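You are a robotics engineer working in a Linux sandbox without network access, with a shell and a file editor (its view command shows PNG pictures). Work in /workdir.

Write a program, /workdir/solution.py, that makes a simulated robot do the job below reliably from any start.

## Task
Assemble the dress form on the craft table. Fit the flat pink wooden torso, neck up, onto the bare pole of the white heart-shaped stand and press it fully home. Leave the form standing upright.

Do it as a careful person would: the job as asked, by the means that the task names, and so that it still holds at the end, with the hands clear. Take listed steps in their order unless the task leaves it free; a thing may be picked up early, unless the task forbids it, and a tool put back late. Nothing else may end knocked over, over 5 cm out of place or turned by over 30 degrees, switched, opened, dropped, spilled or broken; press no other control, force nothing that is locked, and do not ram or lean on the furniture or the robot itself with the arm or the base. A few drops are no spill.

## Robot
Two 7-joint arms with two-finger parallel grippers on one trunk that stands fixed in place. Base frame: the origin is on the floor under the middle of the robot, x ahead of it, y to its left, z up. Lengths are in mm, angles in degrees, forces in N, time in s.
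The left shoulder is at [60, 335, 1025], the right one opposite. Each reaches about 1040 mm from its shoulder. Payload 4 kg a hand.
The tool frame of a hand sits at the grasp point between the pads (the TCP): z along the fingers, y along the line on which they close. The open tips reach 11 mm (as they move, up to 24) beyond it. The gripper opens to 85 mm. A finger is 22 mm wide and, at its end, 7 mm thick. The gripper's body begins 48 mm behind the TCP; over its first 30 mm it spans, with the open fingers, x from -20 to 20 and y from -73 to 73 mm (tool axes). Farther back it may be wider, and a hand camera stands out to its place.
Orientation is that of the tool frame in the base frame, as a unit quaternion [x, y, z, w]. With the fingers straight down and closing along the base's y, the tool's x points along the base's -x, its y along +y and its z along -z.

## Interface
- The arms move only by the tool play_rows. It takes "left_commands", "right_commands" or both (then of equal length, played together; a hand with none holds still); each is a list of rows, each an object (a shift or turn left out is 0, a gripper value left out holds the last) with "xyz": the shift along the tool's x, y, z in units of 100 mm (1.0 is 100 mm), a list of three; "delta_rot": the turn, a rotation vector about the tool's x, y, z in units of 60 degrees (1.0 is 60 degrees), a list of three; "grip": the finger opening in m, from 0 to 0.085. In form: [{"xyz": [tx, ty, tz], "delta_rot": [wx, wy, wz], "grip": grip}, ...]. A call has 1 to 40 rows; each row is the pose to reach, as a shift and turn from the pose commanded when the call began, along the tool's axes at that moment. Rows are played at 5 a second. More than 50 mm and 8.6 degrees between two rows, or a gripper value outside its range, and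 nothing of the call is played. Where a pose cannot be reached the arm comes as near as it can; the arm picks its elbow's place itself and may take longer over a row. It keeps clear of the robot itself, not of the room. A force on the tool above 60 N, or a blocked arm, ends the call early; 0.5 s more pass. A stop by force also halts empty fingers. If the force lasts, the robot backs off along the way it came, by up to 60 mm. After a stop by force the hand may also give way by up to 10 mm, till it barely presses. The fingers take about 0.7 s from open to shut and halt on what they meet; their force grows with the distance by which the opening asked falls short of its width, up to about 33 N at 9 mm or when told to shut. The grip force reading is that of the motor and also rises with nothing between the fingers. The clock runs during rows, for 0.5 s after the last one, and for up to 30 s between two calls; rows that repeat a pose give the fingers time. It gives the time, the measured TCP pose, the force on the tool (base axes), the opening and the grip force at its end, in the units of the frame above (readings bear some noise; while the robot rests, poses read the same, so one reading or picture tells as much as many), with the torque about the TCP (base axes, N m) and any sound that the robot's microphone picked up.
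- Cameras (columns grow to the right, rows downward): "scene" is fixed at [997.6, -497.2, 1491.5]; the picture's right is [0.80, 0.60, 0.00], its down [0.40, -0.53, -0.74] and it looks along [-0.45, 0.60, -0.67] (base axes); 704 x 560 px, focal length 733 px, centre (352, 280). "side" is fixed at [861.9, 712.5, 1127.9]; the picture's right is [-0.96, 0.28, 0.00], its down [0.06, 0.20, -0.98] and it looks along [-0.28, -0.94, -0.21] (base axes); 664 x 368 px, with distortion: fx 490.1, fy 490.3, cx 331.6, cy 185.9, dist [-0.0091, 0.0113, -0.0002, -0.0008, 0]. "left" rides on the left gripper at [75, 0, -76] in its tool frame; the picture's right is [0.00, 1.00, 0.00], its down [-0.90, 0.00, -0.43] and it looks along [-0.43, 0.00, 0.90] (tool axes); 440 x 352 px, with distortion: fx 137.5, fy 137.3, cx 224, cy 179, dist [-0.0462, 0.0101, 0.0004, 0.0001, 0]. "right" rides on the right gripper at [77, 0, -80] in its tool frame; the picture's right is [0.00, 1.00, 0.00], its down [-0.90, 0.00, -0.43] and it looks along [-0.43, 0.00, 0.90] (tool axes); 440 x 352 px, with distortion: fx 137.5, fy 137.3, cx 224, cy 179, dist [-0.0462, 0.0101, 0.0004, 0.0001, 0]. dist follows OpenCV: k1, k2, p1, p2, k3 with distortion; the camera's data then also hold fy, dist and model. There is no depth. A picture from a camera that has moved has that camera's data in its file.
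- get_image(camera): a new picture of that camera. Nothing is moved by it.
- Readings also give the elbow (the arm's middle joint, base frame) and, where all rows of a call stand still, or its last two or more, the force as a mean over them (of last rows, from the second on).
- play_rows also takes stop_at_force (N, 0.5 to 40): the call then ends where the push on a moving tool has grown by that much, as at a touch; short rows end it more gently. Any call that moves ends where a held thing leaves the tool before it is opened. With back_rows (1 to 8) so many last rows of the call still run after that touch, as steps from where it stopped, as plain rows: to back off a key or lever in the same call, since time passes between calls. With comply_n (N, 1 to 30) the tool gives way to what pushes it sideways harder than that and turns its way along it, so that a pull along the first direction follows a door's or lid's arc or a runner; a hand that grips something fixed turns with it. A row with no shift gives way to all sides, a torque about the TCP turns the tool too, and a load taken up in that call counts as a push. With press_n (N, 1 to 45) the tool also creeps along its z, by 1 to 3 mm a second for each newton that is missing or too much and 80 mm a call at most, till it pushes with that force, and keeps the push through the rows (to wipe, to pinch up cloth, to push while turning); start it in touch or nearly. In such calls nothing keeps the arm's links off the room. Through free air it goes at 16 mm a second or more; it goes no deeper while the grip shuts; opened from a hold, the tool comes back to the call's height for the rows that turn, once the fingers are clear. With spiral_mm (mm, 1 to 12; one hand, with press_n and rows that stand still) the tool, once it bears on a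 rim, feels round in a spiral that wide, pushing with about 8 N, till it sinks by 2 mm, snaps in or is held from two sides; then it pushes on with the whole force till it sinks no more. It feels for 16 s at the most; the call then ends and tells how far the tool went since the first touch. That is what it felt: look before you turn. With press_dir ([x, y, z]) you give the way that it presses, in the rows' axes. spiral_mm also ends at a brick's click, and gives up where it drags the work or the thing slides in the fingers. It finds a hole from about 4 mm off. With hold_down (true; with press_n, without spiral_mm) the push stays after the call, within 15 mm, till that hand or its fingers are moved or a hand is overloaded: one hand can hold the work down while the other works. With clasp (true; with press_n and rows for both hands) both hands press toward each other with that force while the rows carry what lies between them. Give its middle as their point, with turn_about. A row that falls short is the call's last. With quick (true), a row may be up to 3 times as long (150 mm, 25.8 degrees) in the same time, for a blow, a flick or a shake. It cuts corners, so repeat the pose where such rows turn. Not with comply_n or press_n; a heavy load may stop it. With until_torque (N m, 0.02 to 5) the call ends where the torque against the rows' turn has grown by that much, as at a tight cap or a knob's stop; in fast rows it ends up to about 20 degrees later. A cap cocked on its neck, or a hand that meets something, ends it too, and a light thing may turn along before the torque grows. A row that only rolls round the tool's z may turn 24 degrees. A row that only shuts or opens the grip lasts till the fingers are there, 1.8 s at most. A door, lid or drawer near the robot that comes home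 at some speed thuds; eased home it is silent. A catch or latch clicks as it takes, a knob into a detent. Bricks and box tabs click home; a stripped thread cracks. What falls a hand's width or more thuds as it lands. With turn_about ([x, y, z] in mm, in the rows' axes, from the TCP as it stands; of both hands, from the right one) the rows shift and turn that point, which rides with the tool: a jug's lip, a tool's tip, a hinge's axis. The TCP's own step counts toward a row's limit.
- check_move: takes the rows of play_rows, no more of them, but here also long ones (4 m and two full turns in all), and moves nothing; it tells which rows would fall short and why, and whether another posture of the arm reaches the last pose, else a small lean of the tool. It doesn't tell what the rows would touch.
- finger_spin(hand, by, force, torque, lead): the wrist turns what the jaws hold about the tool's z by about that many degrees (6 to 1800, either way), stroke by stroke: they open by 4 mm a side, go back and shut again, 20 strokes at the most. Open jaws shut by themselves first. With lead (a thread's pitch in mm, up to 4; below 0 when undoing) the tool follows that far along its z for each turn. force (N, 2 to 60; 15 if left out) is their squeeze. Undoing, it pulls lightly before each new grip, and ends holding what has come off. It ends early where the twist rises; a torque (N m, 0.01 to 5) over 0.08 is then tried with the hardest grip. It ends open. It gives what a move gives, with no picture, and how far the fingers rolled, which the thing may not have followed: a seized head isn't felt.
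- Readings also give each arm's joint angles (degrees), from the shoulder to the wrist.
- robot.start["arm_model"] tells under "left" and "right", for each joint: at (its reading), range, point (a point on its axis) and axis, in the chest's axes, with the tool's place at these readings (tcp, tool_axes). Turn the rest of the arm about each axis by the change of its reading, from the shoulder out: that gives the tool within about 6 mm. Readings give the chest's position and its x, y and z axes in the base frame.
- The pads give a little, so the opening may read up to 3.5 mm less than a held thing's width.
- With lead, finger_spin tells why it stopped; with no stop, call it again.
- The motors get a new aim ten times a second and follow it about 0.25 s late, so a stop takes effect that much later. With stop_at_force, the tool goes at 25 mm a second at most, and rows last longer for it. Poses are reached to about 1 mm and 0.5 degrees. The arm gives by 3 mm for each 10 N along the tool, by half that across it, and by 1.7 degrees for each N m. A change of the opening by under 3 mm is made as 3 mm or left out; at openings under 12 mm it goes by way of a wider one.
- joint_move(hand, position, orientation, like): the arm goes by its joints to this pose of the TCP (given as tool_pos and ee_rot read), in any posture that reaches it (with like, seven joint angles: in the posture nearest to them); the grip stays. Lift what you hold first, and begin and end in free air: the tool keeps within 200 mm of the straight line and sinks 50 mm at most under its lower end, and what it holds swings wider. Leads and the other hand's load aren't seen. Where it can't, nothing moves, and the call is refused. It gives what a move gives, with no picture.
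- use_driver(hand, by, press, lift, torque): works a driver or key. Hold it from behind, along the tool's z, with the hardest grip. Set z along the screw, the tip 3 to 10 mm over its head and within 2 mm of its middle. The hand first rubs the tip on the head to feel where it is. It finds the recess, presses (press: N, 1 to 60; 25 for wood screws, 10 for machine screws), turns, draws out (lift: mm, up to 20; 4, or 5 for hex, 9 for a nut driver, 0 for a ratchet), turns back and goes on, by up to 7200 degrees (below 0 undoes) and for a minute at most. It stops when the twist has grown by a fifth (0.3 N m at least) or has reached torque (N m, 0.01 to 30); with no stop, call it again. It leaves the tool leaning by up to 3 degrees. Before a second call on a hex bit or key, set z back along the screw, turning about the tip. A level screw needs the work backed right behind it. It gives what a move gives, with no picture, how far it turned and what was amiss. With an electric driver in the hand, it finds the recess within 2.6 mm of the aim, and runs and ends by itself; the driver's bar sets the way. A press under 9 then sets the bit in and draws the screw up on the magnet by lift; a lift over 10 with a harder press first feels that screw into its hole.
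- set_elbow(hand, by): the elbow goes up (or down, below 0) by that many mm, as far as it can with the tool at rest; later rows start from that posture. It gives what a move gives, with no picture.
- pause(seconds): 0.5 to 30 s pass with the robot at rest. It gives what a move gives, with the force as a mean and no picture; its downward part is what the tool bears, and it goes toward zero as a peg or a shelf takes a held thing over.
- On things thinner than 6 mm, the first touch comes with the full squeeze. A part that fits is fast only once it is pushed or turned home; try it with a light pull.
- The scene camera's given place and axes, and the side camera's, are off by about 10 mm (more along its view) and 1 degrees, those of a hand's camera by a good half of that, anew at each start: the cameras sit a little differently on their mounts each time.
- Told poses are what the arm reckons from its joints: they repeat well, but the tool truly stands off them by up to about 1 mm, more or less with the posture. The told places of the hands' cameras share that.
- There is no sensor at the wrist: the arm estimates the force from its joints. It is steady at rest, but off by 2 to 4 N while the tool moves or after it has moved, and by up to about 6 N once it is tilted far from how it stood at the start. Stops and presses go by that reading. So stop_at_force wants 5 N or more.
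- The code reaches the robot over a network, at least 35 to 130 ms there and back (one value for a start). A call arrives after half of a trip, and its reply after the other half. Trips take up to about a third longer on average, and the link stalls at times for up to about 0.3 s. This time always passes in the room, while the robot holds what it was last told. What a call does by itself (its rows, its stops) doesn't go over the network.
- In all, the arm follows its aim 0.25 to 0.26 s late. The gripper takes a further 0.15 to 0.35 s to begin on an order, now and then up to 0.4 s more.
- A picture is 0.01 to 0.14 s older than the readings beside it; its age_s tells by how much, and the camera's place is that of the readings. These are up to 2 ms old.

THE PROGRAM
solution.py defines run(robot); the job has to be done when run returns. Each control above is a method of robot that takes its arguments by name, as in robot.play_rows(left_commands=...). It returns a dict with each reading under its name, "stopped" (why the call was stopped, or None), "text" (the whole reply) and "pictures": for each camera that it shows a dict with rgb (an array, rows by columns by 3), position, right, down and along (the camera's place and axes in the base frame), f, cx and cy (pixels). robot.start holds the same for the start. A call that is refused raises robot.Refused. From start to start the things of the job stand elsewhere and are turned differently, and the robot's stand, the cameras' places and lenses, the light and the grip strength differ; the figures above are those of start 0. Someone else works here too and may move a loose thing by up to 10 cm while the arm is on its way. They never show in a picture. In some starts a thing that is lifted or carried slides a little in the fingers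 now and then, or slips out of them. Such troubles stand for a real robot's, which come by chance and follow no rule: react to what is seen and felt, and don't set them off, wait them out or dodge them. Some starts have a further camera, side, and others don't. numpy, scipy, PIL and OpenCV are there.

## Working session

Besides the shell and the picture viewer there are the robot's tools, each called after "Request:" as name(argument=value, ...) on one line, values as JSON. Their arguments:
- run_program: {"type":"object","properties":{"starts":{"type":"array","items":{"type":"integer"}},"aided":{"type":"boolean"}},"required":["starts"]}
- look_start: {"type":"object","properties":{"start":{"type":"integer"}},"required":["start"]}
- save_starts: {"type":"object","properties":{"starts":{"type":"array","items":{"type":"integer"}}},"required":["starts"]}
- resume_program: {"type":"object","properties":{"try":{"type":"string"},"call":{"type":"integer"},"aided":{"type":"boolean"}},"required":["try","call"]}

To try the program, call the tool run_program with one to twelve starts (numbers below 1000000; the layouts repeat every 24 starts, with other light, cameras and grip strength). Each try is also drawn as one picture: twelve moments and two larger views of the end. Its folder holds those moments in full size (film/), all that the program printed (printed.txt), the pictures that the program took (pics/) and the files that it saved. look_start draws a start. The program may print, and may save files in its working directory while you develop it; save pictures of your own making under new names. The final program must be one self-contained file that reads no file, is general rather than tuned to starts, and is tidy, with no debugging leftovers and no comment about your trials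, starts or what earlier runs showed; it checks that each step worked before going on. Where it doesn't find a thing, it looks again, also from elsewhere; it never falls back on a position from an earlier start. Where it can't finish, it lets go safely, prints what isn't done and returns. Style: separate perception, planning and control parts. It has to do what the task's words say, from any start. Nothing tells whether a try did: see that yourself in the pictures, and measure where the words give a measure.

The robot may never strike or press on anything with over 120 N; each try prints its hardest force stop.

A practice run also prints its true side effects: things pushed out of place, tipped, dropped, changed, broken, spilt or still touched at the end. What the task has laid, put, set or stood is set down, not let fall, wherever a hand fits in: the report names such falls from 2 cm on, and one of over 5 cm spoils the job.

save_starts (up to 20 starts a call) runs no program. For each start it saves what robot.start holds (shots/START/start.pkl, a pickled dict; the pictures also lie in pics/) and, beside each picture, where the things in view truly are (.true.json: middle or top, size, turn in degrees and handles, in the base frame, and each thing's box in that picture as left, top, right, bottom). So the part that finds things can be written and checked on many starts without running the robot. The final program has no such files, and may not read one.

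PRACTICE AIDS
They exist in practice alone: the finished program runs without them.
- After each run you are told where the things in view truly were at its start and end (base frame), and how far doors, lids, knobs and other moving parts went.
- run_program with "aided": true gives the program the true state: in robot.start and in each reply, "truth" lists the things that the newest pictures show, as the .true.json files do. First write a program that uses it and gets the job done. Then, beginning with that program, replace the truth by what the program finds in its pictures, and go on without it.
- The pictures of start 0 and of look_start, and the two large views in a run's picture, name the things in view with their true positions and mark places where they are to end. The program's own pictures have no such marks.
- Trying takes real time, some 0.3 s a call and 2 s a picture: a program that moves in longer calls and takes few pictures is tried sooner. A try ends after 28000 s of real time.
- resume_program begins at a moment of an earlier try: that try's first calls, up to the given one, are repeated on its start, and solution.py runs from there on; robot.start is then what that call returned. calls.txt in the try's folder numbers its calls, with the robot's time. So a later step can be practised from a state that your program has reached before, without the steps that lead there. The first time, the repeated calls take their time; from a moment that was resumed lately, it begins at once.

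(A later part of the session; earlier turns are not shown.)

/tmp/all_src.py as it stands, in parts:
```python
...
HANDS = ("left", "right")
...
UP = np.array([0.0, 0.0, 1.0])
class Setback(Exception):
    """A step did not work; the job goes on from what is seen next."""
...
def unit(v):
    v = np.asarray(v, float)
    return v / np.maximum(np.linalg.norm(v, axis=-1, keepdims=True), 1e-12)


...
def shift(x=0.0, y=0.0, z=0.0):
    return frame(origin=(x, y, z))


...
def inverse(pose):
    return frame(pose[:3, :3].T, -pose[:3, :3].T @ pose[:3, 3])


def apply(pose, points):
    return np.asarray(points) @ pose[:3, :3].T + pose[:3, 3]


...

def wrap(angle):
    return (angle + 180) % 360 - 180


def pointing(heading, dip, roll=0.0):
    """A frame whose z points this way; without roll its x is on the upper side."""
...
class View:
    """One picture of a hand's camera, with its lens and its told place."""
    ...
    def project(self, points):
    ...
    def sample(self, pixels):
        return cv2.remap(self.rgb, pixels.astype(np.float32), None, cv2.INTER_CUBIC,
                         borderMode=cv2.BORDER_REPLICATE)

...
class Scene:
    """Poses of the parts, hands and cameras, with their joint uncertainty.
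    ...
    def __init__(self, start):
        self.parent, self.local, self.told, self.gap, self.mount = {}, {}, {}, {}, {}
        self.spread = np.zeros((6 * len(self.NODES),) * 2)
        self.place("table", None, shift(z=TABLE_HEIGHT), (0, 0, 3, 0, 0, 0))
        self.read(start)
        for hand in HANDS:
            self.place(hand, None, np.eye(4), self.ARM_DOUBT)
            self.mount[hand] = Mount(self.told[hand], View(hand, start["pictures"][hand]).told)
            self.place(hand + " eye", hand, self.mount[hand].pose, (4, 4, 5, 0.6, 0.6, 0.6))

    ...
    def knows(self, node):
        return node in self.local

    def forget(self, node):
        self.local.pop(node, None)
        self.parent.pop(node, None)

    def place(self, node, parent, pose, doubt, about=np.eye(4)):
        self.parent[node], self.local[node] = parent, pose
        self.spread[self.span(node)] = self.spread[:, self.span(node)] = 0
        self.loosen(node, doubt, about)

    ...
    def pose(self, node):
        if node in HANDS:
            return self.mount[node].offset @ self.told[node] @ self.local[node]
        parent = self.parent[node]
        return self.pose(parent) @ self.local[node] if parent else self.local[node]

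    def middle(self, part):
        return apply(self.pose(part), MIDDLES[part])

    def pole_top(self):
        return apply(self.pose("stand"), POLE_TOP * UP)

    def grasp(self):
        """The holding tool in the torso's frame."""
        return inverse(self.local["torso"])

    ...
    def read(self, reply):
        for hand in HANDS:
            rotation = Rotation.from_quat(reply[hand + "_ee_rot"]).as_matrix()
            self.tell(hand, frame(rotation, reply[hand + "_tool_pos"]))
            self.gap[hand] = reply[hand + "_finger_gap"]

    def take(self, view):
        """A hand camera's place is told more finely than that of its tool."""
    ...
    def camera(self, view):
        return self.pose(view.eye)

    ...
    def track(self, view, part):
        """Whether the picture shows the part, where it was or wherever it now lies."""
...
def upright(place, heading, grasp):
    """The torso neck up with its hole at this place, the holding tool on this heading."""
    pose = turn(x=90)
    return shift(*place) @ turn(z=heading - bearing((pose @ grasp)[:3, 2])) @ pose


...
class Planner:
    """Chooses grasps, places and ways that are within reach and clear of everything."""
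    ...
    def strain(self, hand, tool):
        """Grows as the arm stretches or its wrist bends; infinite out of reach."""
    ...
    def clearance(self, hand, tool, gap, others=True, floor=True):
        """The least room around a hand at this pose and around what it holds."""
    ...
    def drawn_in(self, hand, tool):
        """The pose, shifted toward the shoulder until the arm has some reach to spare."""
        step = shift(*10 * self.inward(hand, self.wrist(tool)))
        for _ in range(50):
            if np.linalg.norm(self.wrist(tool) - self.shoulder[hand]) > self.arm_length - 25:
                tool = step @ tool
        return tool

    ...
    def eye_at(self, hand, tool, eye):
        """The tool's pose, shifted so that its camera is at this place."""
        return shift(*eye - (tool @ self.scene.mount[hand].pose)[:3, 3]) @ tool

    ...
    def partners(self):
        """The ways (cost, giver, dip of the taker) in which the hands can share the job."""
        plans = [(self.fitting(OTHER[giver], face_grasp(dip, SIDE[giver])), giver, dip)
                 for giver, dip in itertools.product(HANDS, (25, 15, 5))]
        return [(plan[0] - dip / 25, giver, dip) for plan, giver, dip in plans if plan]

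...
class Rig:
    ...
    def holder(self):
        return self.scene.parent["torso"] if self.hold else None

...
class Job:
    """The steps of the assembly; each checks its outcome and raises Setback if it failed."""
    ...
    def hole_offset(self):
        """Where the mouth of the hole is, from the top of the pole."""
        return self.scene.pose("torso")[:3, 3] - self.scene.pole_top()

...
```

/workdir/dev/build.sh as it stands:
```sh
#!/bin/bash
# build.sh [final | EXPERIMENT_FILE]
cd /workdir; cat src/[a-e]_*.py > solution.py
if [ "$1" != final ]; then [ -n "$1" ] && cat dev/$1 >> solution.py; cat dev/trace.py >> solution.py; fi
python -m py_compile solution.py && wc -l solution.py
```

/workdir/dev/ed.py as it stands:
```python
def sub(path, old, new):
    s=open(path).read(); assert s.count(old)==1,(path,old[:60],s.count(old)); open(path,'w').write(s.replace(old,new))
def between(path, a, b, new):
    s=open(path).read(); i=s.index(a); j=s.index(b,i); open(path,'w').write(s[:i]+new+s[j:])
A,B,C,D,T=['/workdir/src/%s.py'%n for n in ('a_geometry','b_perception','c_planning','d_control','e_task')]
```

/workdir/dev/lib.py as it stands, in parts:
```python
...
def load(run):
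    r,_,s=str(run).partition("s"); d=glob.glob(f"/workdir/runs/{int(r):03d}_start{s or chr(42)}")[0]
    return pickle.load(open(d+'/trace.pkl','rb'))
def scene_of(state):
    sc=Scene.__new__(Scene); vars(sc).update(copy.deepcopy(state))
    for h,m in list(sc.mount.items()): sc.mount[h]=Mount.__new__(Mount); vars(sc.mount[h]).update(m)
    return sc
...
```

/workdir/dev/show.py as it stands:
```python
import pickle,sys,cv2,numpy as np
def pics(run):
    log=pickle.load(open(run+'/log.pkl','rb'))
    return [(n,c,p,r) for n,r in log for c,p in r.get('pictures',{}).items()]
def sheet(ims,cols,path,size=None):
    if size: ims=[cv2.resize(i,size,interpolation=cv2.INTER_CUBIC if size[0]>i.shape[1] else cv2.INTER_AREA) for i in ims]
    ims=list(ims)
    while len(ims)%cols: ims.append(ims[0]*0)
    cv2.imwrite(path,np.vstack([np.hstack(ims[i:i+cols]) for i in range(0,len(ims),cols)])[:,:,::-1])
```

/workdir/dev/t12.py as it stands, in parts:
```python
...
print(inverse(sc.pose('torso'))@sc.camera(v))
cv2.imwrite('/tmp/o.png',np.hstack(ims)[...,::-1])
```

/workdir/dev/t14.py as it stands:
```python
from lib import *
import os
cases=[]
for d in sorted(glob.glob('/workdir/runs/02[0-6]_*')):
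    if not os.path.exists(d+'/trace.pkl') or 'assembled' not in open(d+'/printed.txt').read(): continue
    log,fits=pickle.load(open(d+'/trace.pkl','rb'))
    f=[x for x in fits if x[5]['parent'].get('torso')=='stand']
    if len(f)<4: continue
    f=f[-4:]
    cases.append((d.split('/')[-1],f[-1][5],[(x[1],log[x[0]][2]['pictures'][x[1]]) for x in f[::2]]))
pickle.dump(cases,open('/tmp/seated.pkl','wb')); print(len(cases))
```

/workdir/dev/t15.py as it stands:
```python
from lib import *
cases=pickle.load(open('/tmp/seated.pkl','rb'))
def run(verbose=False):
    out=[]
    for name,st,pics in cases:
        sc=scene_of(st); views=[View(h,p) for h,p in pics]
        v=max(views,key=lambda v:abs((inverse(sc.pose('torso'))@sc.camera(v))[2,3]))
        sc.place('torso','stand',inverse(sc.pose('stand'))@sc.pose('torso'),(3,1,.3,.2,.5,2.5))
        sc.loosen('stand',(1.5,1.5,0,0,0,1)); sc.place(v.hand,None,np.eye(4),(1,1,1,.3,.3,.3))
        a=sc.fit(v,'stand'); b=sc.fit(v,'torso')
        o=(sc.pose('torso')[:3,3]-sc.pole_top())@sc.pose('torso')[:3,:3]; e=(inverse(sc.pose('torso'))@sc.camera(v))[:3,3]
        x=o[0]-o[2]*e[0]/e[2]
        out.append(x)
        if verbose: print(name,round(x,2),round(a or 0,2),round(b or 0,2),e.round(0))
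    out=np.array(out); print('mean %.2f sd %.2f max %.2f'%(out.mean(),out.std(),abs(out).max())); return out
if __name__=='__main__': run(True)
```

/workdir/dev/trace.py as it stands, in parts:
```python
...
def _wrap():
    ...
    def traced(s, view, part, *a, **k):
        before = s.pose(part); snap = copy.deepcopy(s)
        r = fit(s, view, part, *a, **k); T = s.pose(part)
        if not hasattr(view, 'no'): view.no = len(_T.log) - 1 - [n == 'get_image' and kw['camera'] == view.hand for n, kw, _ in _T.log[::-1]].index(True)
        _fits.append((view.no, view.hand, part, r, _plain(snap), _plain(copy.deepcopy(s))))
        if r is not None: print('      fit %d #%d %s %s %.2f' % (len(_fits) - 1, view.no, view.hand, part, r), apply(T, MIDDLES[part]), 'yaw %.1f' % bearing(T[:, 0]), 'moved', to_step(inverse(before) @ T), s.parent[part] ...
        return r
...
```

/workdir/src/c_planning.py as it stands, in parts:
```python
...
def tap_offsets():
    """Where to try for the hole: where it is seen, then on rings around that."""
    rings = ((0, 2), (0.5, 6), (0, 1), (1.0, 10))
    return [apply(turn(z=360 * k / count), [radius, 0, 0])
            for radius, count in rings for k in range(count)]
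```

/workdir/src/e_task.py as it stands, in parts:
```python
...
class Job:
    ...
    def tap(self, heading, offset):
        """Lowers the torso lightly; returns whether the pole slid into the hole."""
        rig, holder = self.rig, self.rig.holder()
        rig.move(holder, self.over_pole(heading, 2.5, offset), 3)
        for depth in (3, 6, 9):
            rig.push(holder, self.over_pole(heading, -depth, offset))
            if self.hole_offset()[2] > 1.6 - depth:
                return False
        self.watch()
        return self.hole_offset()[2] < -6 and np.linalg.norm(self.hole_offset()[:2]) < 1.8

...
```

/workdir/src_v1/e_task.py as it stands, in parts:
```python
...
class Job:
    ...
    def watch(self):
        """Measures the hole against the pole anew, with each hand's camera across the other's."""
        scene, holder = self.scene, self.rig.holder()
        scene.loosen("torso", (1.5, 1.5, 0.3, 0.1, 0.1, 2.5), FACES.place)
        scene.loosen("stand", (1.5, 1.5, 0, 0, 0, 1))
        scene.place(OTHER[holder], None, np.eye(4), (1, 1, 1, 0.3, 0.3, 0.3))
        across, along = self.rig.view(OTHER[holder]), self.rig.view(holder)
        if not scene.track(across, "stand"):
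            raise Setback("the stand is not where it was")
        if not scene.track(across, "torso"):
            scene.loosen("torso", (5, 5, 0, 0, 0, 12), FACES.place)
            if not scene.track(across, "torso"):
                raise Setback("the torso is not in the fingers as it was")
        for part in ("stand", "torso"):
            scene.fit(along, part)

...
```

```bash
cd /workdir/dev; sed -i "s|if not os.path.exists(d+'/trace.pkl') or|if not os.path.exists(d+'/trace.pkl') or os.path.getsize(d+'/trace.pkl')<1e5 or|" t14.py; python t14.py; python t15.py
```

```text
Traceback (most recent call last):
  File "/workdir/dev/t14.py", line 6, in <module>
    log,fits=pickle.load(open(d+'/trace.pkl','rb'))
             ~~~~~~~~~~~^^^^^^^^^^^^^^^^^^^^^^^^^^^
EOFError: Ran out of input
Traceback (most recent call last):
  File "/workdir/dev/t15.py", line 2, in <module>
    cases=pickle.load(open('/tmp/seated.pkl','rb'))
                      ~~~~^^^^^^^^^^^^^^^^^^^^^^^^
FileNotFoundError: [Errno 2] No such file or directory: '/tmp/seated.pkl'
```

```bash
cd /workdir/dev; ls -la ../runs/02[0-6]_*/trace.pkl | awk '{print $5,$9}' | column -c 200; df -h /workdir | tail -1; python - <<'EOF'
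s=open('t14.py').read()
s=s.replace("    log,fits=pickle.load(open(d+'/trace.pkl','rb'))","    try: log,fits=pickle.load(open(d+'/trace.pkl','rb'))\n    except Exception as e: print(d,e); continue")
open('t14.py','w').write(s)
EOF
python t14.py; python t15.py
```

```text
/dev/vda        252G  3.8G   78G   5% /
/workdir/runs/020_start1 Ran out of input
/workdir/runs/020_start3 Ran out of input
/workdir/runs/020_start4 Ran out of input
/workdir/runs/020_start5 Ran out of input
36
021_start3 -0.48 0.89 0.9 [  -4.   88. -112.]
021_start5 -0.33 0.81 0.88 [   5.   85. -101.]
021_start6 -0.15 0.83 0.88 [  -4.   96. -120.]
021_start7 -0.36 0.84 0.93 [ -2.  73. -92.]
021_start8 -0.44 0.8 0.83 [  -0.   93. -113.]
021_start9 -0.36 0.86 0.85 [   3.  111. -140.]
022_start10 -0.64 0.94 0.95 [  -9.   92. -108.]
022_start11 -0.63 0.79 0.77 [  -2.   83. -104.]
022_start12 -1.35 0.86 0.88 [ -2.  80. -94.]
022_start13 -0.3 0.77 0.89 [  0.  83. -97.]
022_start14 -0.2 0.87 0.76 [   7.   87. -101.]
022_start15 -1.18 0.83 0.79 [  -3.  132. -175.]
022_start16 -0.05 0.89 0.84 [   3.   88. -104.]
022_start17 -0.35 0.81 0.87 [   1.   85. -110.]
022_start18 -0.23 0.83 0.92 [   6.   82. -104.]
022_start19 -0.43 0.86 0.94 [ -11.  126. -168.]
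022_start20 -0.3 0.93 0.98 [  -1.   84. -109.]
022_start21 -0.46 0.78 0.91 [ -3.  80. -94.]
023_start0 -0.52 0.82 0.86 [   3.  101. -119.]
023_start1 -0.24 0.87 0.92 [   3.   91. -109.]
023_start13 -0.31 0.77 0.9 [ -1.  82. -94.]
023_start14 -0.44 0.9 0.8 [   6.  107. -132.]
023_start9 -0.05 0.94 0.88 [   7.   81. -102.]
024_start1 -0.17 0.94 0.93 [  -3.   80. -102.]
024_start2 -0.3 0.87 0.87 [   1.   83. -107.]
024_start6 -0.35 0.83 0.82 [  -1.   97. -119.]
025_start11 -0.74 0.8 0.82 [  -2.   83. -105.]
025_start12 -0.79 0.87 0.9 [ -0.  79. -95.]
025_start2 -0.76 0.93 0.77 [ -1.  82. -99.]
025_start20 -0.18 0.9 0.83 [ -3.  79. -96.]
026_start22 -0.31 0.94 0.86 [  -3.   85. -109.]
026_start23 -0.51 0.75 0.92 [   2.   85. -106.]
026_start35 -0.93 0.79 0.84 [  -5.   87. -101.]
026_start37 -0.38 0.71 0.91 [  -4.   81. -101.]
026_start38 -0.43 0.88 0.8 [   3.  109. -150.]
026_start39 -1.27 0.88 0.81 [   6.  124. -173.]
mean -0.47 sd 0.31 max 1.35bash: column: command not found
```

```bash
cd /workdir/dev; cat > t16.py <<'EOF'
import t15, lib
from lib import *
init=View.__init__; sample=View.sample
ne=View.nearest_edges
def variant(gp,gt,sig=1.4):
    def nearest(self,pixels,normals,reach,round_hue=None):
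        g=gt if round_hue is None else gp
        rgb=self.rgb; self.rgb=(128/g*(rgb/128)**g).astype(np.float32)
        if round_hue is not None: round_hue=unit(round_hue**g)
        r=ne(self,pixels,normals,reach,round_hue); self.rgb=rgb; return r
    View.nearest_edges=nearest
    print(gp,gt,end=' '); return t15.run()
for gp,gt in ((1,1),(1.5,1),(2.2,1),(1,2.2),(2.2,2.2),(1.5,1.5)): variant(gp,gt)
EOF
python t16.py
```

```text
1 1 mean -0.47 sd 0.31 max 1.35
1.5 1 mean -0.39 sd 0.39 max 1.20
2.2 1 mean -0.23 sd 0.46 max 1.21
1 2.2 mean -0.35 sd 0.28 max 1.35
2.2 2.2 mean -0.13 sd 0.43 max 1.15
1.5 1.5 mean -0.33 sd 0.37 max 1.18
```

```bash
cd /workdir/dev; cat > t17.py <<'EOF'
from lib import *
cases=pickle.load(open('/tmp/seated.pkl','rb'))
def lag(a,b,axis):
    ga,gb=(np.gradient(cv2.GaussianBlur(x,(0,0),1.0),axis=axis)**2 for x in (a,b)); ga,gb=np.sqrt(ga),np.sqrt(gb)
    c=[(ga*np.roll(gb,-s,axis))[60:-60,120:-120].sum() for s in (-1,0,1)]
    return 0.5*(c[0]-c[2])/(c[0]-2*c[1]+c[2])
R=[]
for name,st,pics in cases:
    for h,p in pics:
        rgb=p['rgb'].astype('f4'); Y=rgb@np.float32([.299,.587,.114]); cb=rgb[...,2]-Y; cr=rgb[...,0]-Y
        R.append([lag(Y,cb,1),lag(Y,cr,1),lag(Y,cb,0),lag(Y,cr,0),lag(rgb[...,1],rgb[...,0],1),lag(rgb[...,1],rgb[...,2],1)])
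R=np.array(R); print(R[::2].mean(0),R[::2].std(0)); print(R[1::2].mean(0),R[1::2].std(0))
p=cases[0][2][0][1]; rgb=p['rgb'].astype('f4'); Y=rgb@np.float32([.299,.587,.114]); cb=rgb[...,2]-Y
print([round(float(np.abs(np.diff(cb,axis=1))[:,k::2].mean()),2) for k in (0,1)],[round(float(np.abs(np.diff(cb,axis=0))[k::2].mean()),2) for k in (0,1)])
for name,st,pics in cases:
    sc=scene_of(st); views=[View(h,p) for h,p in pics]
    v=max(views,key=lambda v:abs((inverse(sc.pose('torso'))@sc.camera(v))[2,3])); print(v.hand[0],end='')
EOF
python t17.py
```

```text
[-0.06  0.01  0.21  0.19 -0.   -0.03] [0.07 0.07 0.16 0.11 0.01 0.02]
[-0.03 -0.06 -0.01 -0.07  0.01 -0.  ] [0.06 0.07 0.18 0.21 0.01 0.01]
[1.15, 1.15] [1.2, 1.2]
llllllrlllllllllllllllrrllllrrllllll
```

```bash
cd /workdir/dev; cat > t18.py <<'EOF'
from lib import *
import t15
out=t15.run(); ims=[]
for (name,st,pics),x in zip(t15.cases,out):
    sc=scene_of(st); views=[View(h,p) for h,p in pics]
    v=max(views,key=lambda v:abs((inverse(sc.pose('torso'))@sc.camera(v))[2,3]))
    T=inverse(sc.camera(v))@sc.pose('torso')
    X,Y=np.meshgrid(np.arange(30,-30,-.25)-.125,np.arange(22,-28,-.25))
    e=(inverse(T))[:3,3]
    P=np.stack([X,Y,np.where(Y>0,-6,0)+0*X],-1)
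    im=np.clip(v.sample(v.project(apply(T,P))),0,255).astype('u1').copy()
    for u in (120-12,120+12): im[150:160,u]=(0,255,0)
    for u in (120-89,120+89): im[60:70,u]=(0,255,0)
    cv2.putText(im,'%s %s %.2f'%(name[1:3]+'s'+name[9:],v.hand[0],x),(3,14),0,.5,(255,255,255),1); ims.append(im)
o=np.argsort(out); sheet([ims[i] for i in o],6,'/tmp/o.png')
EOF
python t18.py
```

```text
mean -0.47 sd 0.31 max 1.35
```

View /tmp/o.png

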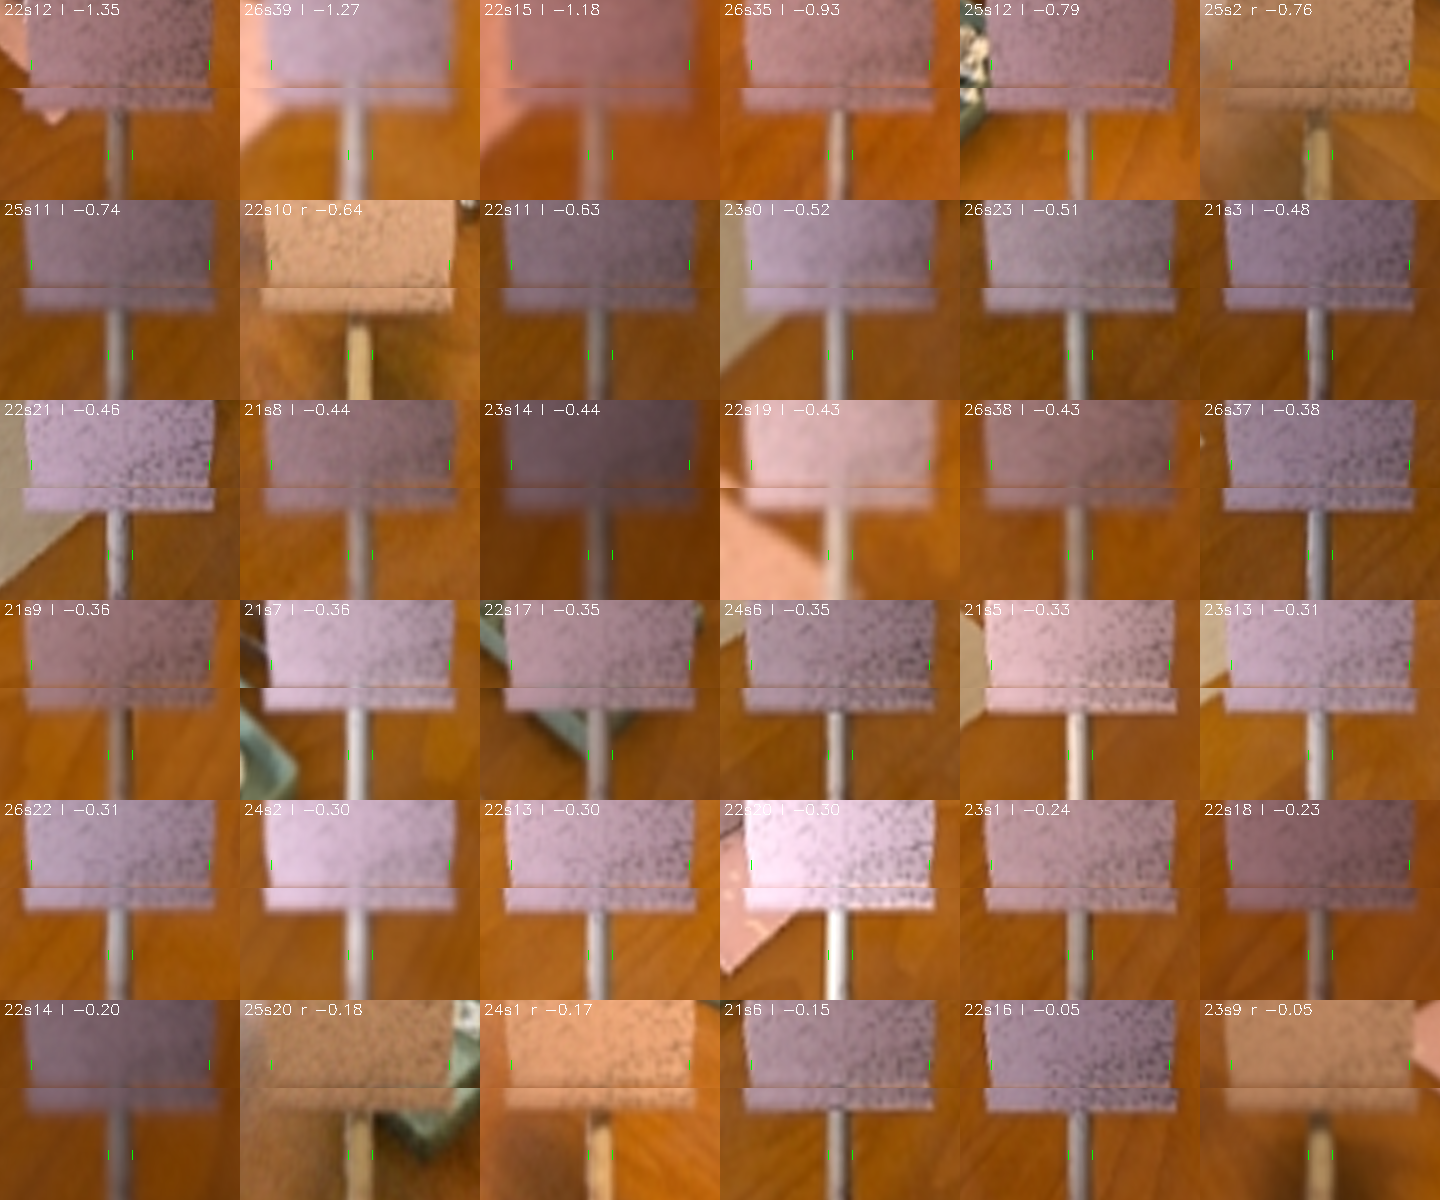

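```bash
cd /workdir/dev; grep -l ">> seek_stand" ../runs/*/trace.txt; cat > p5.py <<'EOF'
from ed import *
sub(C,'rings = ((0, 2), (0.5, 6), (0, 1), (1.0, 10))','rings = ((0, 2), (0.5, 6), (0, 1), (1.0, 10), (1.5, 14))')
sub(T,'np.linalg.norm(self.hole_offset()[:2]) < 1.8','np.linalg.norm(self.hole_offset()[:2]) < 3')
EOF
python p5.py; cat > x_neck.py <<'EOF'


# ======================= practice only: weak first press, a missed look, a forgotten torso
Job.PRESS_FORCE = 3.0
_press = Job.press
def _weak(s, hand, limit):
    if limit < 5:
        print('Setback: EXPERIMENT no press'); return 0
    return _press(s, hand, limit)
Job.press = _weak
_look = Job.look
def _blind(s, hand, parts=("stand", "torso")):
    if list(parts) == ["stand"] and not getattr(s, 'blinded', False):
        s.blinded = True; print('Setback: EXPERIMENT blind'); return set()
    return _look(s, hand, parts)
Job.look = _blind
_inspect = Job.inspect
def _forgetful(s):
    r = _inspect(s)
    if r and not getattr(s, 'forgot', False):
        s.forgot = True; s.scene.forget('torso'); raise Setback('EXPERIMENT forget')
    return r
Job.inspect = _forgetful
EOF
./build.sh x_neck.py
```

```text
../runs/024_start6/trace.txt
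1524 solution.py
```

Request:
run_program(starts=[15,8,14,21], aided=true)

```text
start 15: the program ran to its end; ended at 163 s after 142 calls; force stops 0; side effects: none; picture: runs/027_start15/film.png
truly, at the start (base frame, mm): heart-shaped stand middle [955.0, -233.0, 812.0], turned 53.0 degrees
truly, at the end (base frame, mm): heart-shaped stand middle [889.0, -192.0, 812.0], turned 50.0 degrees; pink torso middle [888.0, -190.0, 909.0], turned -140.0 degrees
truly, parts that move: glue stick in the gun slides from 0 (shut) to 52 (open) mm: 0 at the start, 0 to 0 on the way, 0 at the end; glue gun trigger turns from 0 (shut) to 20 (open) degrees: -0 at the start, -0 to -0 on the way, -0 at the end; glue gun switch slides from 0 (shut) to 7 (open) mm: -0 at the start, -0 to -0 on the way, -0 at the end
Setback: EXPERIMENT blind
Setback: the stand is not where it was
Setback: EXPERIMENT no press
Setback: EXPERIMENT forget
The dress form is assembled. misses 4

start 8: the program ran to its end; ended at 110 s after 87 calls; force stops 0; side effects: none; picture: runs/027_start8/film.png
truly, at the start (base frame, mm): heart-shaped stand middle [721.0, -13.0, 812.0], turned -60.0 degrees
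truly, at the end (base frame, mm): heart-shaped stand middle [721.0, -13.0, 812.0], turned -60.0 degrees; pink torso middle [723.0, -12.0, 909.0], turned -134.0 degrees
Setback: EXPERIMENT blind
Setback: EXPERIMENT no press
Setback: EXPERIMENT forget
The dress form is assembled. misses 0

start 14: the program ran to its end; ended at 154 s after 125 calls; force stops 0; side effects: none; picture: runs/027_start14/film.png
truly, at the start (base frame, mm): heart-shaped stand middle [839.0, -320.0, 812.0], turned 81.0 degrees
truly, at the end (base frame, mm): heart-shaped stand middle [839.0, -319.0, 812.0], turned 81.0 degrees; pink torso middle [837.0, -319.0, 909.0], turned -149.0 degrees
truly, parts that move: glue stick in the gun slides from 0 (shut) to 52 (open) mm: 0 at the start, 0 to 0 on the way, 0 at the end; glue gun switch slides from 0 (shut) to 7 (open) mm: -0 at the start, -0 to -0 on the way, -0 at the end
Setback: the torso slipped out of the fingers
Setback: EXPERIMENT blind
Setback: EXPERIMENT no press
Setback: EXPERIMENT forget
The dress form is assembled. misses 0

start 21: the program ran to its end; ended at 122 s after 94 calls; force stops 0; side effects: none; picture: runs/027_start21/film.png
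truly, at the start (base frame, mm): heart-shaped stand middle [908.0, 56.0, 812.0], turned -12.0 degrees; pink torso middle [773.0, 130.0, 766.0], turned -90.0 degrees
truly, at the end (base frame, mm): heart-shaped stand middle [908.0, 56.0, 812.0], turned -12.0 degrees; pink torso middle [908.0, 58.0, 909.0], turned -135.0 degrees
truly, parts that move: glue gun trigger turns from 0 (shut) to 20 (open) degrees: -0 at the start, -0 to -0 on the way, -0 at the end; glue stick in the gun slides from 0 (shut) to 52 (open) mm: 0 at the start, 0 to 0 on the way, 0 at the end
Setback: EXPERIMENT blind
Setback: EXPERIMENT no press
Setback: EXPERIMENT forget
The dress form is assembled. misses 1
```

```bash
cd /workdir; for s in 15 21; do sed -n '/EXPERIMENT no press/,$p' runs/027_start$s/trace.txt | grep -v "truth heart" | cut -c1-150 | sed 's/ q \[.*\]//' | head -60; echo; done
```

```text
Setback: EXPERIMENT no press
   #104 t119.7 play_ right x2 [887.9, -190.4, 937.5] F [1.6, 1.6, 1.7] gap 48.4 0.1  
   #105 t121.9 play_ right x8 [842.9, -228.9, 974.3] F [1.6, 0.2, 1.5] gap 48.4 0.0  
>> inspect [] t121.9
        truth pink  [887.0, -191.0, 910.0] -140.0 0
      fit 48 #106 left stand 0.78 [ 887.33 -190.08  761.46] yaw 50.1 moved [-0.06  0.22  0.   -0.    0.   -0.17] table table 761.2
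      fit 49 #106 left torso 0.88 [ 886.9  -192.06  908.69] yaw 39.3 moved [-1.44 -1.12  0.56  0.69  0.26  0.19] stand table 761.2
        truth pink  [887.0, -191.0, 910.0] -140.0 0
      fit 50 #107 right stand 0.92 [ 887.57 -190.14  761.46] yaw 50.0 moved [ 0.21 -0.04  0.01  0.    0.02 -0.08] table table 761.2
      fit 51 #107 right torso 0.81 [ 886.72 -191.51  908.78] yaw 39.3 moved [-0.02  0.11 -0.11 -0.43 -0.01 -0.04] stand table 761.2
>> press_neck [] t121.9
>> step_aside ['left'] t121.9
   #109 t124.6 play_ left x9 [712.1, 67.8, 949.9] F [2.5, -0.5, 0.0] gap 85.3 0.0  
   #111 t126.9 play_ right x8 [868.8, -195.6, 997.7] F [1.2, -0.1, -0.2] gap 0.0 17.5  
   #112 t128.6 play_ right x6 [868.5, -195.5, 979.4] F [1.0, 1.4, 1.1] gap 0.0 17.5  
>> press ['right', 32.0] t128.6
   #113 t131.2 play_ right x10 [869.3, -195.6, 978.6] F [0.4, -0.7, 11.2] gap 0.0 13.9  
   #114 t132.5 play_ right x4 [869.1, -195.5, 977.8] F [1.3, -0.6, 13.9] gap 0.0 14.3 snap 
   #115 t133.8 play_ right x4 [869.4, -195.4, 977.5] F [0.7, -0.5, 17.6] gap 0.0 14.5  
   #116 t135.6 play_ right x6 [868.7, -195.5, 978.4] F [2.3, -0.2, 3.4] gap 0.0 18.0  
   #117 t137.3 play_ right x6 [868.3, -195.4, 997.6] F [1.3, -0.1, 0.9] gap 0.0 17.1  
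   #118 t139.3 play_ right x7 [780.5, -211.3, 1002.6] F [2.8, 1.0, 1.0] gap 0.0 17.4  
>> inspect [] t139.3
        truth pink  [888.0, -190.0, 909.0] -140.0 0
      fit 52 #119 left stand 0.94 [ 886.63 -188.83  761.47] yaw 51.0 moved [0.44 1.6  0.01 0.   0.02 1.06] table table 761.2
      fit 53 #119 left torso 0.92 [ 886.43 -190.29  908.19] yaw 39.3 moved [ 0.26 -0.59  0.59 -0.07 -1.1  -0.09] stand table 761.2
        truth pink  [888.0, -190.0, 909.0] -140.0 0
      fit 55 #120 right torso 0.87 [ 887.22 -189.9   908.77] yaw 39.9 moved [ 0.69  0.58  0.25 -0.05  0.61 -0.17] stand table 761.3
<< SETBACK inspect EXPERIMENT forget
Setback: EXPERIMENT forget
>> fetch [] t139.3
>> survey [] t139.3
   #122 t141.4 play_ left x6 [623.4, 188.4, 950.4] F [2.4, -0.1, 0.1] gap 85.3 0.1  
        truth pink  [888.0, -190.0, 909.0] -140.0 0
      fit 56 #123 left stand 0.85 [ 887.75 -189.04  761.52] yaw 50.7 moved [-0.   -0.    0.01 -0.    0.01  0.02] table table 761.3
      spot left torso [(1046.0, -262.0, 0.19), (1051.0, -94.0, -0.04), (892.0, -195.0, -0.04), (618.0, 108.0, -0.03), (1014.0, -348.0, 0.32)]
      fit 57 #123 left torso 0.50 [1046.   -261.66  767.28] yaw 0.0 moved [0. 0. 0. 0. 0. 0.] table table 761.3
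      fit 58 #123 left torso 0.55 [1050.72  -94.22  767.28] yaw -162.0 moved [0. 0. 0. 0. 0. 0.] table table 761.3
      fit 59 #123 left torso 0.25 [ 891.98 -194.83  767.28] yaw 60.0 moved [0. 0. 0. 0. 0. 0.] table table 761.3
      fit 60 #123 left torso 0.30 [617.67 108.24 767.28] yaw 84.0 moved [0. 0. 0. 0. 0. 0.] table table 761.3
      fit 61 #123 left torso 0.25 [1014.26 -348.44  767.28] yaw 48.0 moved [0. 0. 0. 0. 0. 0.] table table 761.3
      fit 62 #123 left torso 0.94 [ 887.26 -189.32  909.02] yaw 37.6 moved [ -0.9   -0.85  -0.59   0.36 -13.08  -0.05] stand table 761.3
      fit 63 #123 left torso 0.82 [ 887.72 -189.24  909.54] yaw 44.6 moved [ -0.66  -0.33   0.01  -0.15 -26.14  -0.1 ] stand table 761.3
      fit 64 #123 left torso 0.84 [ 888.2  -189.43  910.13] yaw 56.1 moved [ -1.37   0.27   0.59  -0.61 -34.59  -0.58] stand table 761.3
      fit 65 #123 left torso 0.30 [ 888.01 -188.77  909.87] yaw 110.7 moved [0. 0. 0. 0. 0. 0.] stand table 761.3
      fit 66 #123 left torso 0.07 [ 888.01 -188.77  909.87] yaw 130.7 moved [0. 0. 0. 0. 0. 0.] stand table 761.3
      fit 67 #123 left torso 0.57 [ 888.01 -188.77  909.87] yaw 150.7 moved [0. 0. 0. 0. 0. 0.] stand table 761.3
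      fit 68 #123 left torso 0.81 [ 886.74 -188.83  910.59] yaw -158.8 moved [ 1.17  0.72 -0.61  0.37 30.5   0.02] stand table 761.3
      fit 69 #123 left torso 0.93 [ 886.82 -188.83  909.26] yaw -144.5 moved [ 1.35 -0.61  0.41 -0.28 24.79  0.12] stand table 761.3
      fit 70 #123 left torso 0.93 [ 887.05 -189.12  909.08] yaw -143.4 moved [ 1.09 -0.79  0.48 -0.3   5.87  0.08] stand table 761.3
   #125 t145.9 play_ right x11 [726.5, -178.4, 1031.1] F [2.1, 0.1, 0.3] gap 84.8 0.1  
        truth pink  [888.0, -190.0, 909.0] -140.0 0
      fit 71 #126 right stand 0.81 [ 887.73 -189.17  761.57] yaw 50.5 moved [-0.12 -0.07  0.05 -0.01  0.02 -0.22] table table 761.3
      spot right torso [(1040.0, -92.0, -0.27), (898.0, -196.0, -0.17), (1040.0, -282.0, 0.07), (1022.0, -174.0, 0.07), (1076.0, -72.0, -0.17)]
      fit 72 #126 right torso 0.65 [1043.37 -107.28  767.32] yaw 2.8 moved [ -1.19 -15.81   0.    -0.01   0.    -3.21] table table 761.3
      fit 73 #126 right torso 0.46 [ 897.71 -195.51  767.33] yaw 78.0 moved [0. 0. 0. 0. 0. 0.] table table 761.3
      fit 74 #126 right torso 0.62 [1060.33 -277.73  767.32] yaw 2.2 moved [17.14  1.9  -0.01 -0.01 -0.   -3.8 ] table table 761.3
      fit 75 #126 right torso 0.34 [1021.56 -174.26  767.33] yaw -42.0 moved [0. 0. 0. 0. 0. 0.] table table 761.3
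      fit 76 #126 right torso 0.65 [1066.91  -91.35  767.32] yaw -89.3 moved [20.05 -9.42  0.   -0.02  0.01  0.72] table table 761.3
      fit 77 #126 right torso 0.82 [ 887.97 -190.1   909.44] yaw 38.6 moved [ -1.72  -0.47  -0.04   0.74 -11.91  -0.83] stand table 761.4

Setback: EXPERIMENT no press
   #67 t86.9 play_ right x2 [906.3, 55.4, 930.7] F [1.0, 0.5, 0.4] gap 48.0 0.0  
   #68 t89.1 play_ right x8 [861.7, 10.5, 961.3] F [1.3, 1.2, -2.6] gap 48.0 0.1  
>> inspect [] t89.1
        truth pink  [908.0, 58.0, 910.0] -135.0 0
      fit 31 #69 left stand 0.77 [909.34  58.76 760.62] yaw -12.2 moved [-0.06  0.02  0.02  0.    0.    0.06] table table 760.6
      fit 32 #69 left torso 0.94 [909.07  58.78 910.44] yaw 44.5 moved [-0.19  1.47 -0.21 -0.09  0.03 -0.  ] stand table 760.6
        truth pink  [908.0, 58.0, 910.0] -135.0 0
      fit 33 #70 right stand 0.85 [909.24  58.78 760.63] yaw -12.2 moved [-0.02 -0.04 -0.01  0.01 -0.    0.01] table table 760.6
      fit 34 #70 right torso 0.78 [909.38  58.47 910.43] yaw 45.0 moved [ 0.06 -0.01  0.37  0.06  0.47  0.01] stand table 760.6
>> press_neck [] t89.1
>> step_aside ['right'] t89.1
   #72 t92.2 play_ right x10 [834.9, -178.3, 1030.4] F [1.4, -0.1, -1.2] gap 85.2 0.0  
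   #74 t96.8 play_ left x16 [891.2, 63.5, 999.7] F [1.0, -3.1, -0.2] gap 0.0 21.3  
   #75 t98.6 play_ left x6 [892.4, 63.1, 979.2] F [1.4, -2.2, -0.8] gap 0.0 21.0  
>> press ['left', 32.0] t98.6
   #76 t101.2 play_ left x10 [894.1, 62.7, 978.1] F [1.5, -3.1, 7.3] gap 0.0 19.0  
   #77 t102.6 play_ left x4 [894.0, 62.3, 977.7] F [1.4, -1.8, 10.3] gap 0.0 19.2  
   #78 t104.0 play_ left x4 [894.1, 62.3, 976.9] F [0.0, -1.8, 13.1] gap 0.0 19.3 snap 
   #79 t105.5 play_ left x4 [894.3, 62.2, 976.7] F [-0.3, -1.7, 15.6] gap 0.0 19.2  
   #80 t107.5 play_ left x7 [892.4, 63.1, 977.8] F [0.7, -2.1, 1.7] gap 0.0 21.1  
   #81 t109.5 play_ left x7 [891.8, 63.1, 997.5] F [1.3, -2.8, -1.3] gap 0.0 21.4  
   #82 t111.5 play_ left x7 [806.6, 91.2, 1002.8] F [1.0, -2.6, -0.3] gap 0.0 20.7  
>> inspect [] t111.5
        truth pink  [908.0, 58.0, 909.0] -135.0 0
      fit 36 #83 left torso 0.62 [908.03  59.13 910.25] yaw 46.4 moved [-0.49 -0.17 -1.4  -0.02  1.46  0.  ] stand table 760.6
        truth pink  [908.0, 58.0, 909.0] -135.0 0
      fit 37 #84 right stand 0.85 [909.    58.84 760.49] yaw -11.5 moved [ 1.18 -0.37 -0.1  -0.01 -0.02 -0.77] table table 760.5
      fit 38 #84 right torso 0.59 [909.01  58.62 910.01] yaw 45.7 moved [0. 0. 0. 0. 0. 0.] stand table 760.5
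<< SETBACK inspect EXPERIMENT forget
Setback: EXPERIMENT forget
>> fetch [] t111.5
>> survey [] t111.5
   #86 t114.4 play_ left x9 [622.9, 188.9, 949.0] F [0.3, -0.7, 0.2] gap 85.2 0.1  
        truth pink  [908.0, 58.0, 909.0] -135.0 0
      fit 39 #87 left stand 0.76 [909.44  59.32 760.48] yaw -12.0 moved [ 0.33  0.55 -0.01  0.02 -0.01 -0.51] table table 760.5
      spot left torso [(890.0, 71.0, -0.03), (1000.0, -262.0, 0.14), (994.0, -102.0, -0.16), (1032.0, -298.0, 0.15), (926.0, 60.0, -0.02)]
      fit 40 #87 left torso 0.27 [890.02  70.83 766.48] yaw -120.0 moved [0. 0. 0. 0. 0. 0.] table table 760.5
      fit 41 #87 left torso 0.49 [1000.   -261.66  766.48] yaw 0.0 moved [0. 0. 0. 0. 0. 0.] table table 760.5
      fit 42 #87 left torso 0.58 [ 994.24 -102.33  766.48] yaw -174.0 moved [0. 0. 0. 0. 0. 0.] table table 760.5
      fit 43 #87 left torso 0.47 [1032.33 -297.76  766.48] yaw -84.0 moved [0. 0. 0. 0. 0. 0.] table table 760.5
      fit 44 #87 left torso 0.48 [925.67  60.24 766.48] yaw 84.0 moved [0. 0. 0. 0. 0. 0.] table table 760.5
      fit 45 #87 left torso 0.51 [909.46  59.22 908.83] yaw -12.0 moved [0. 0. 0. 0. 0. 0.] stand table 760.5
      fit 46 #87 left torso 0.91 [908.93  58.46 908.76] yaw 43.6 moved [ 0.32 -0.06  0.95 -0.57 35.6   0.85] stand table 760.5
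   #89 t117.1 play_ right x5 [726.1, -177.8, 1029.9] F [0.6, 0.5, 0.5] gap 85.2 0.0  
        truth pink  [908.0, 58.0, 909.0] -135.0 0
      fit 47 #90 right stand 0.81 [909.47  59.22 760.47] yaw -11.7 moved [ 0.03 -0.03  0.   -0.    0.    0.13] table table 760.5
      fit 48 #90 right torso 0.93 [909.31  58.19 908.55] yaw 42.7 moved [-0.03 -0.22  0.15  0.27 -0.96 -0.1 ] stand table 760.5
>> inspect [] t117.1
        truth pink  [908.0, 58.0, 909.0] -135.0 0
      fit 49 #91 left stand 0.83 [909.76  59.28 760.47] yaw -12.1 moved [ 0.2   0.15  0.01 -0.01 -0.   -0.47] table table 760.5
      fit 50 #91 left torso 0.86 [909.    58.01 908.46] yaw 43.5 moved [-0.47 -0.02 -0.14 -0.01  1.29 -0.  ] stand table 760.5
        truth pink  [908.0, 58.0, 909.0] -135.0 0
      fit 51 #92 right stand 0.81 [909.55  59.11 760.46] yaw -11.5 moved [ 0.09 -0.02 -0.   -0.    0.    0.03] table table 760.5
      fit 52 #92 right torso 0.94 [908.97  57.97 908.45] yaw 42.9 moved [-0.09 -0.02 -0.06  0.03 -0.63 -0.01] stand table 760.5
>> let_go [] t117.1
>> withdraw [] t117.1
   #93 t119.6 play_ left x7 [581.5, 194.2, 1030.9] F [-0.2, -1.6, -0.9] gap 85.2 0.0  
   #94 t121.7 play_ right x7 [697.3, -180.3, 1121.9] F [-1.0, 1.2, -1.7] gap 85.2 0.1  
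The dress form is assembled.
```

```bash
cd /workdir/dev; cat > t19.py <<'EOF'
from lib import *
import lib,os
if not os.path.exists('/tmp/first.pkl'):
    C=[]
    for d in sorted(glob.glob('/workdir/runs/02[1267]_*')):
        log,fits=pickle.load(open(d+'/trace.pkl','rb'))
        n=[i for i,(nm,k,r) in enumerate(log) if nm=='get_image'][2]
        sc=scene_of([f for f in fits if f[0]<=n][-1][5])
        C.append((d[-11:],[l for l in log[:n+1] if l[0]!='check_move'],sc.middle('torso'),sc.middle('stand')))
    pickle.dump(C,open('/tmp/first.pkl','wb'))
C=pickle.load(open('/tmp/first.pkl','rb'))
for h,doubt in eval(sys.argv[1]):
    R=[]
    for name,log,tm,sm in C:
        sc=Scene(log[0][2]); sc.place('table',None,shift(z=h),(0,0,doubt,0,0,0)); k=0; z=[]
        for nm,kw,r in log[1:]:
            if nm=='get_image':
                v=sc.take(View(kw['camera'],r['pictures'][kw['camera']])); seen=[sc.track(v,p) for p in('stand','torso')]; z.append(sc.pose('table')[2,3])
            elif not isinstance(r,str): sc.read(r)
        R.append([np.linalg.norm(sc.middle(p)-m) if sc.knows(p) else 999 for p,m in(('torso',tm),('stand',sm))]+z[1:])
    R=np.array(R); print(h,doubt,'n',len(R),'bad',(R[:,:2]>8).sum(0),'z2 %.1f+-%.1f z3 %.1f+-%.1f'%(R[:,2].mean(),R[:,2].std(),R[:,3].mean(),R[:,3].std()),'worst',np.sort(R[:,0])[-2:],np.sort(R[:,1])[-2:],flush=True)
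EOF
python t19.py "[(760,3),(760,12)]" ; (python t19.py "[(745,12),(730,12)]" & python t19.py "[(775,12),(790,12)]"; wait)
```

```text
760 3 n 28 bad [0 0] z2 759.6+-1.9 z3 759.8+-2.3 worst [0.   2.12] [0.   1.04]
760 12 n 28 bad [0 0] z2 759.1+-4.3 z3 759.7+-4.6 worst [5.19 5.24] [5.15 5.18]
775 12 n 28 bad [0 0] z2 760.6+-4.3 z3 761.2+-4.7 worst [4.6 5. ] [5.18 5.35]
745 12 n 28 bad [0 0] z2 757.5+-4.3 z3 758.1+-4.6 worst [6.69 7.22] [6.64 7.89]
790 12 n 28 bad [0 2] z2 762.3+-4.3 z3 762.8+-4.8 worst [6.82 7.  ] [8.58 8.91]
730 12 n 28 bad [2 4] z2 755.7+-4.3 z3 756.6+-4.6 worst [8.13 9.04] [10.5  82.53]
```

```bash
cd /workdir; dev/build.sh final; awk 'length>100{print FILENAME": "FNR": "$0}' src/*.py; python - <<'EOF'
import ast,re,collections
src=open('/workdir/solution.py').read(); t=ast.parse(src)
words=collections.Counter(re.findall(r'[A-Za-z_]\w*',src))
print('once:',[n for n in {getattr(x,'name',None) or getattr(x,'id',None) or getattr(x,'attr',None) for x in ast.walk(t) if isinstance(x,(ast.FunctionDef,ast.ClassDef)) or (isinstance(x,(ast.Name,ast.Attribute)) and isinstance(x.ctx,ast.Store))} if words[n]<2])
for f in ast.walk(t):
    if isinstance(f,ast.FunctionDef):
        st={n.id for n in ast.walk(f) if isinstance(n,ast.Name) and isinstance(n.ctx,ast.Store)}|{a.arg for a in f.args.args}
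        ld={n.id for n in ast.walk(f) if isinstance(n,ast.Name) and isinstance(n.ctx,ast.Load)}
        if st-ld-{'_'}: print(f.name,st-ld)
        body=ast.get_source_segment(src,f)
        if 'scene' in st and len(re.findall(r'self\.scene\.',body)): print('verbose',f.name)
EOF
```

```text
1423 solution.py
src/c_planning.py: 123:             needed = min(0.6 * room + 0.08 * np.linalg.norm(pose[:3, 3] - end) for end, room in ends)
src/c_planning.py: 156:         return self.drawn_in(hand, self.eye_at(hand, tool, apply(ground, [-0.6 * height, 0, height])))
src/c_planning.py: 181:         for skew, distance, dip in itertools.product(range(-20, 50, 5), (105, 135, 170, 210), (20, 8)):
src/d_control.py: 53:             steps = steps[np.maximum.accumulate(np.linalg.norm(steps[:, 3:], axis=1)) < self.MOST_TURN]
src/e_task.py: 149:         return upright(self.scene.pole_top() + rise * UP + offset, heading, self.scene.grasp()) @ self.scene.grasp()
once: ['wrap']
verbose pick
verbose present
verbose watch
verbose fit_torso
```

```bash
cd /workdir/dev; cat > p6.py <<'EOF'
from ed import *
import re
sub(A,'''def wrap(angle):
    return (angle + 180) % 360 - 180


''','')
sub(C,'''            needed = min(0.6 * room + 0.08 * np.linalg.norm(pose[:3, 3] - end) for end, room in ends)
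            return (self.strain(hand, pose) < np.inf
                    and self.clearance(hand, pose, gap) >= min(needed, 20))
''','''            needed = [0.6 * room + 0.08 * np.linalg.norm(pose[:3, 3] - end) for end, room in ends]
            return (self.strain(hand, pose) < np.inf
                    and self.clearance(hand, pose, gap) >= min(20, *needed))
''')
sub(C,'''        return self.drawn_in(hand, self.eye_at(hand, tool, apply(ground, [-0.6 * height, 0, height])))
''','''        eye = apply(ground, [-0.6 * height, 0, height])
        return self.drawn_in(hand, self.eye_at(hand, tool, eye))
''')
sub(C,'''        for skew, distance, dip in itertools.product(range(-20, 50, 5), (105, 135, 170, 210), (20, 8)):
''','''        for skew, distance, dip in itertools.product(range(-20, 50, 5), (105, 135, 170, 210),
                                                     (20, 8)):
''')
sub(D,'''            steps = steps[np.maximum.accumulate(np.linalg.norm(steps[:, 3:], axis=1)) < self.MOST_TURN]
''','''            turned = np.maximum.accumulate(np.linalg.norm(steps[:, 3:], axis=1))
            steps = steps[turned < self.MOST_TURN]
''')
sub(T,'''        return upright(self.scene.pole_top() + rise * UP + offset, heading, self.scene.grasp()) @ self.scene.grasp()
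''','''        grasp = self.scene.grasp()
        return upright(self.scene.pole_top() + rise * UP + offset, heading, grasp) @ grasp
''')
s=open(T).read()
for name in ('pick','present','watch','fit_torso'):
    i=s.index('    def %s('%name); j=s.index('\n    def ',i)
    s=s[:i]+s[i:j].replace('self.scene.','scene.')+s[j:]
s=s.replace('''        scene, holder, top = self.scene, self.rig.holder(), scene.pole_top()
''','''        scene, holder = self.scene, self.rig.holder()
        top = scene.pole_top()
''')
open(T,'w').write(s)
sub(B,'(0, 0, 3, 0, 0, 0))','(0, 0, 5, 0, 0, 0))')
EOF
python p6.py; ./build.sh; cat > t20.py <<'EOF'
from lib import *
log,fits=load('22s15')
sc=scene_of(fits[3][5]); pl=Planner(log[0][2],sc)
print('     ',*['%6d'%x for x in range(640,1121,40)])
for y in range(200,-501,-70):
    row=[]
    for x in range(640,1121,40):
        sc.local['stand']=shift(x,y,0); P={(g,d) for c,g,d in pl.partners()}
        row.append(''.join(g[0] if (g,d) in P else '.' for g in HANDS for d in (25,15,5)))
    print('%5d'%y,*row)
EOF
python t20.py; grep -h -B1 "stand is not where\|seek_stand" ../runs/02*/printed.txt | sort | uniq -c | head
```

```text
1502 solution.py
         640    680    720    760    800    840    880    920    960   1000   1040   1080   1120
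  200 lllrrr lllrrr lllrrr lllrrr lllrrr lllrrr lllrrr .llrrr ...rrr ...rrr ...rrr .....r ......
  130 lllrrr lllrrr lllrrr lllrrr lllrrr lllrrr lllrrr lllrrr .llrrr ...rrr ...rrr ...... ......
   60 lllrrr lllrrr lllrrr lllrrr lllrrr lllrrr lllrrr lllrrr lllrrr .llrrr ....rr ...... ......
  -10 lllrrr lllrrr lllrrr lllrrr lllrrr lllrrr lllrrr lllrrr lllrrr lllrrr ...... ...... ......
  -80 lllrrr lllrrr lllrrr lllrrr lllrrr lllrrr lllrrr lllrrr lllrrr lll.rr .ll... ...... ......
 -150 lllrrr lllrrr lllrrr lllrrr lllrrr lllrrr lllrrr lllrrr lll.rr lll... lll... ...... ......
 -220 lllrrr lllrrr lllrrr lllrrr lllrrr lllrrr lllrrr lll.rr lll... lll... lll... ..l... ......
 -290 lllrrr lllrrr lllrrr lllrrr lllrrr lllrrr lll..r lll... lll... lll... lll... ...... ......
 -360 lllrrr lllrrr lllrrr lllrrr lll.rr lll... lll... lll... lll... lll... ...... ...... ......
 -430 lllrrr lllrrr lll.rr lll... lll... lll... lll... lll... ...... ...... ...... ...... ......
 -500 lll.rr lll... lll... lll... lll... lll... lll... ...... ...... ...... ...... ...... ......
      1         truth pink  [803.0, 100.0, 851.0] -105.0 90
      1       fit 18 #40 left stand 0.42 [1064.3   -70.9   760.03] yaw 6.0 moved [0. 0. 0. 0. 0. 0.] table table 760.0
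     12 --
      1 << SETBACK fit_torso the stand is not where it was
      1 << SETBACK present the stand is not where it was
      1 >> seek_stand ['left'] t87.4
      1 Setback: EXPERIMENT blind
      1 Setback: EXPERIMENT drop (-20, 50, 0) /workdir/runs/023_start0
      1 Setback: EXPERIMENT drop (-20, 50, 0) /workdir/runs/023_start13
      1 Setback: EXPERIMENT drop (0, 25, 0) /workdir/runs/023_start14
```

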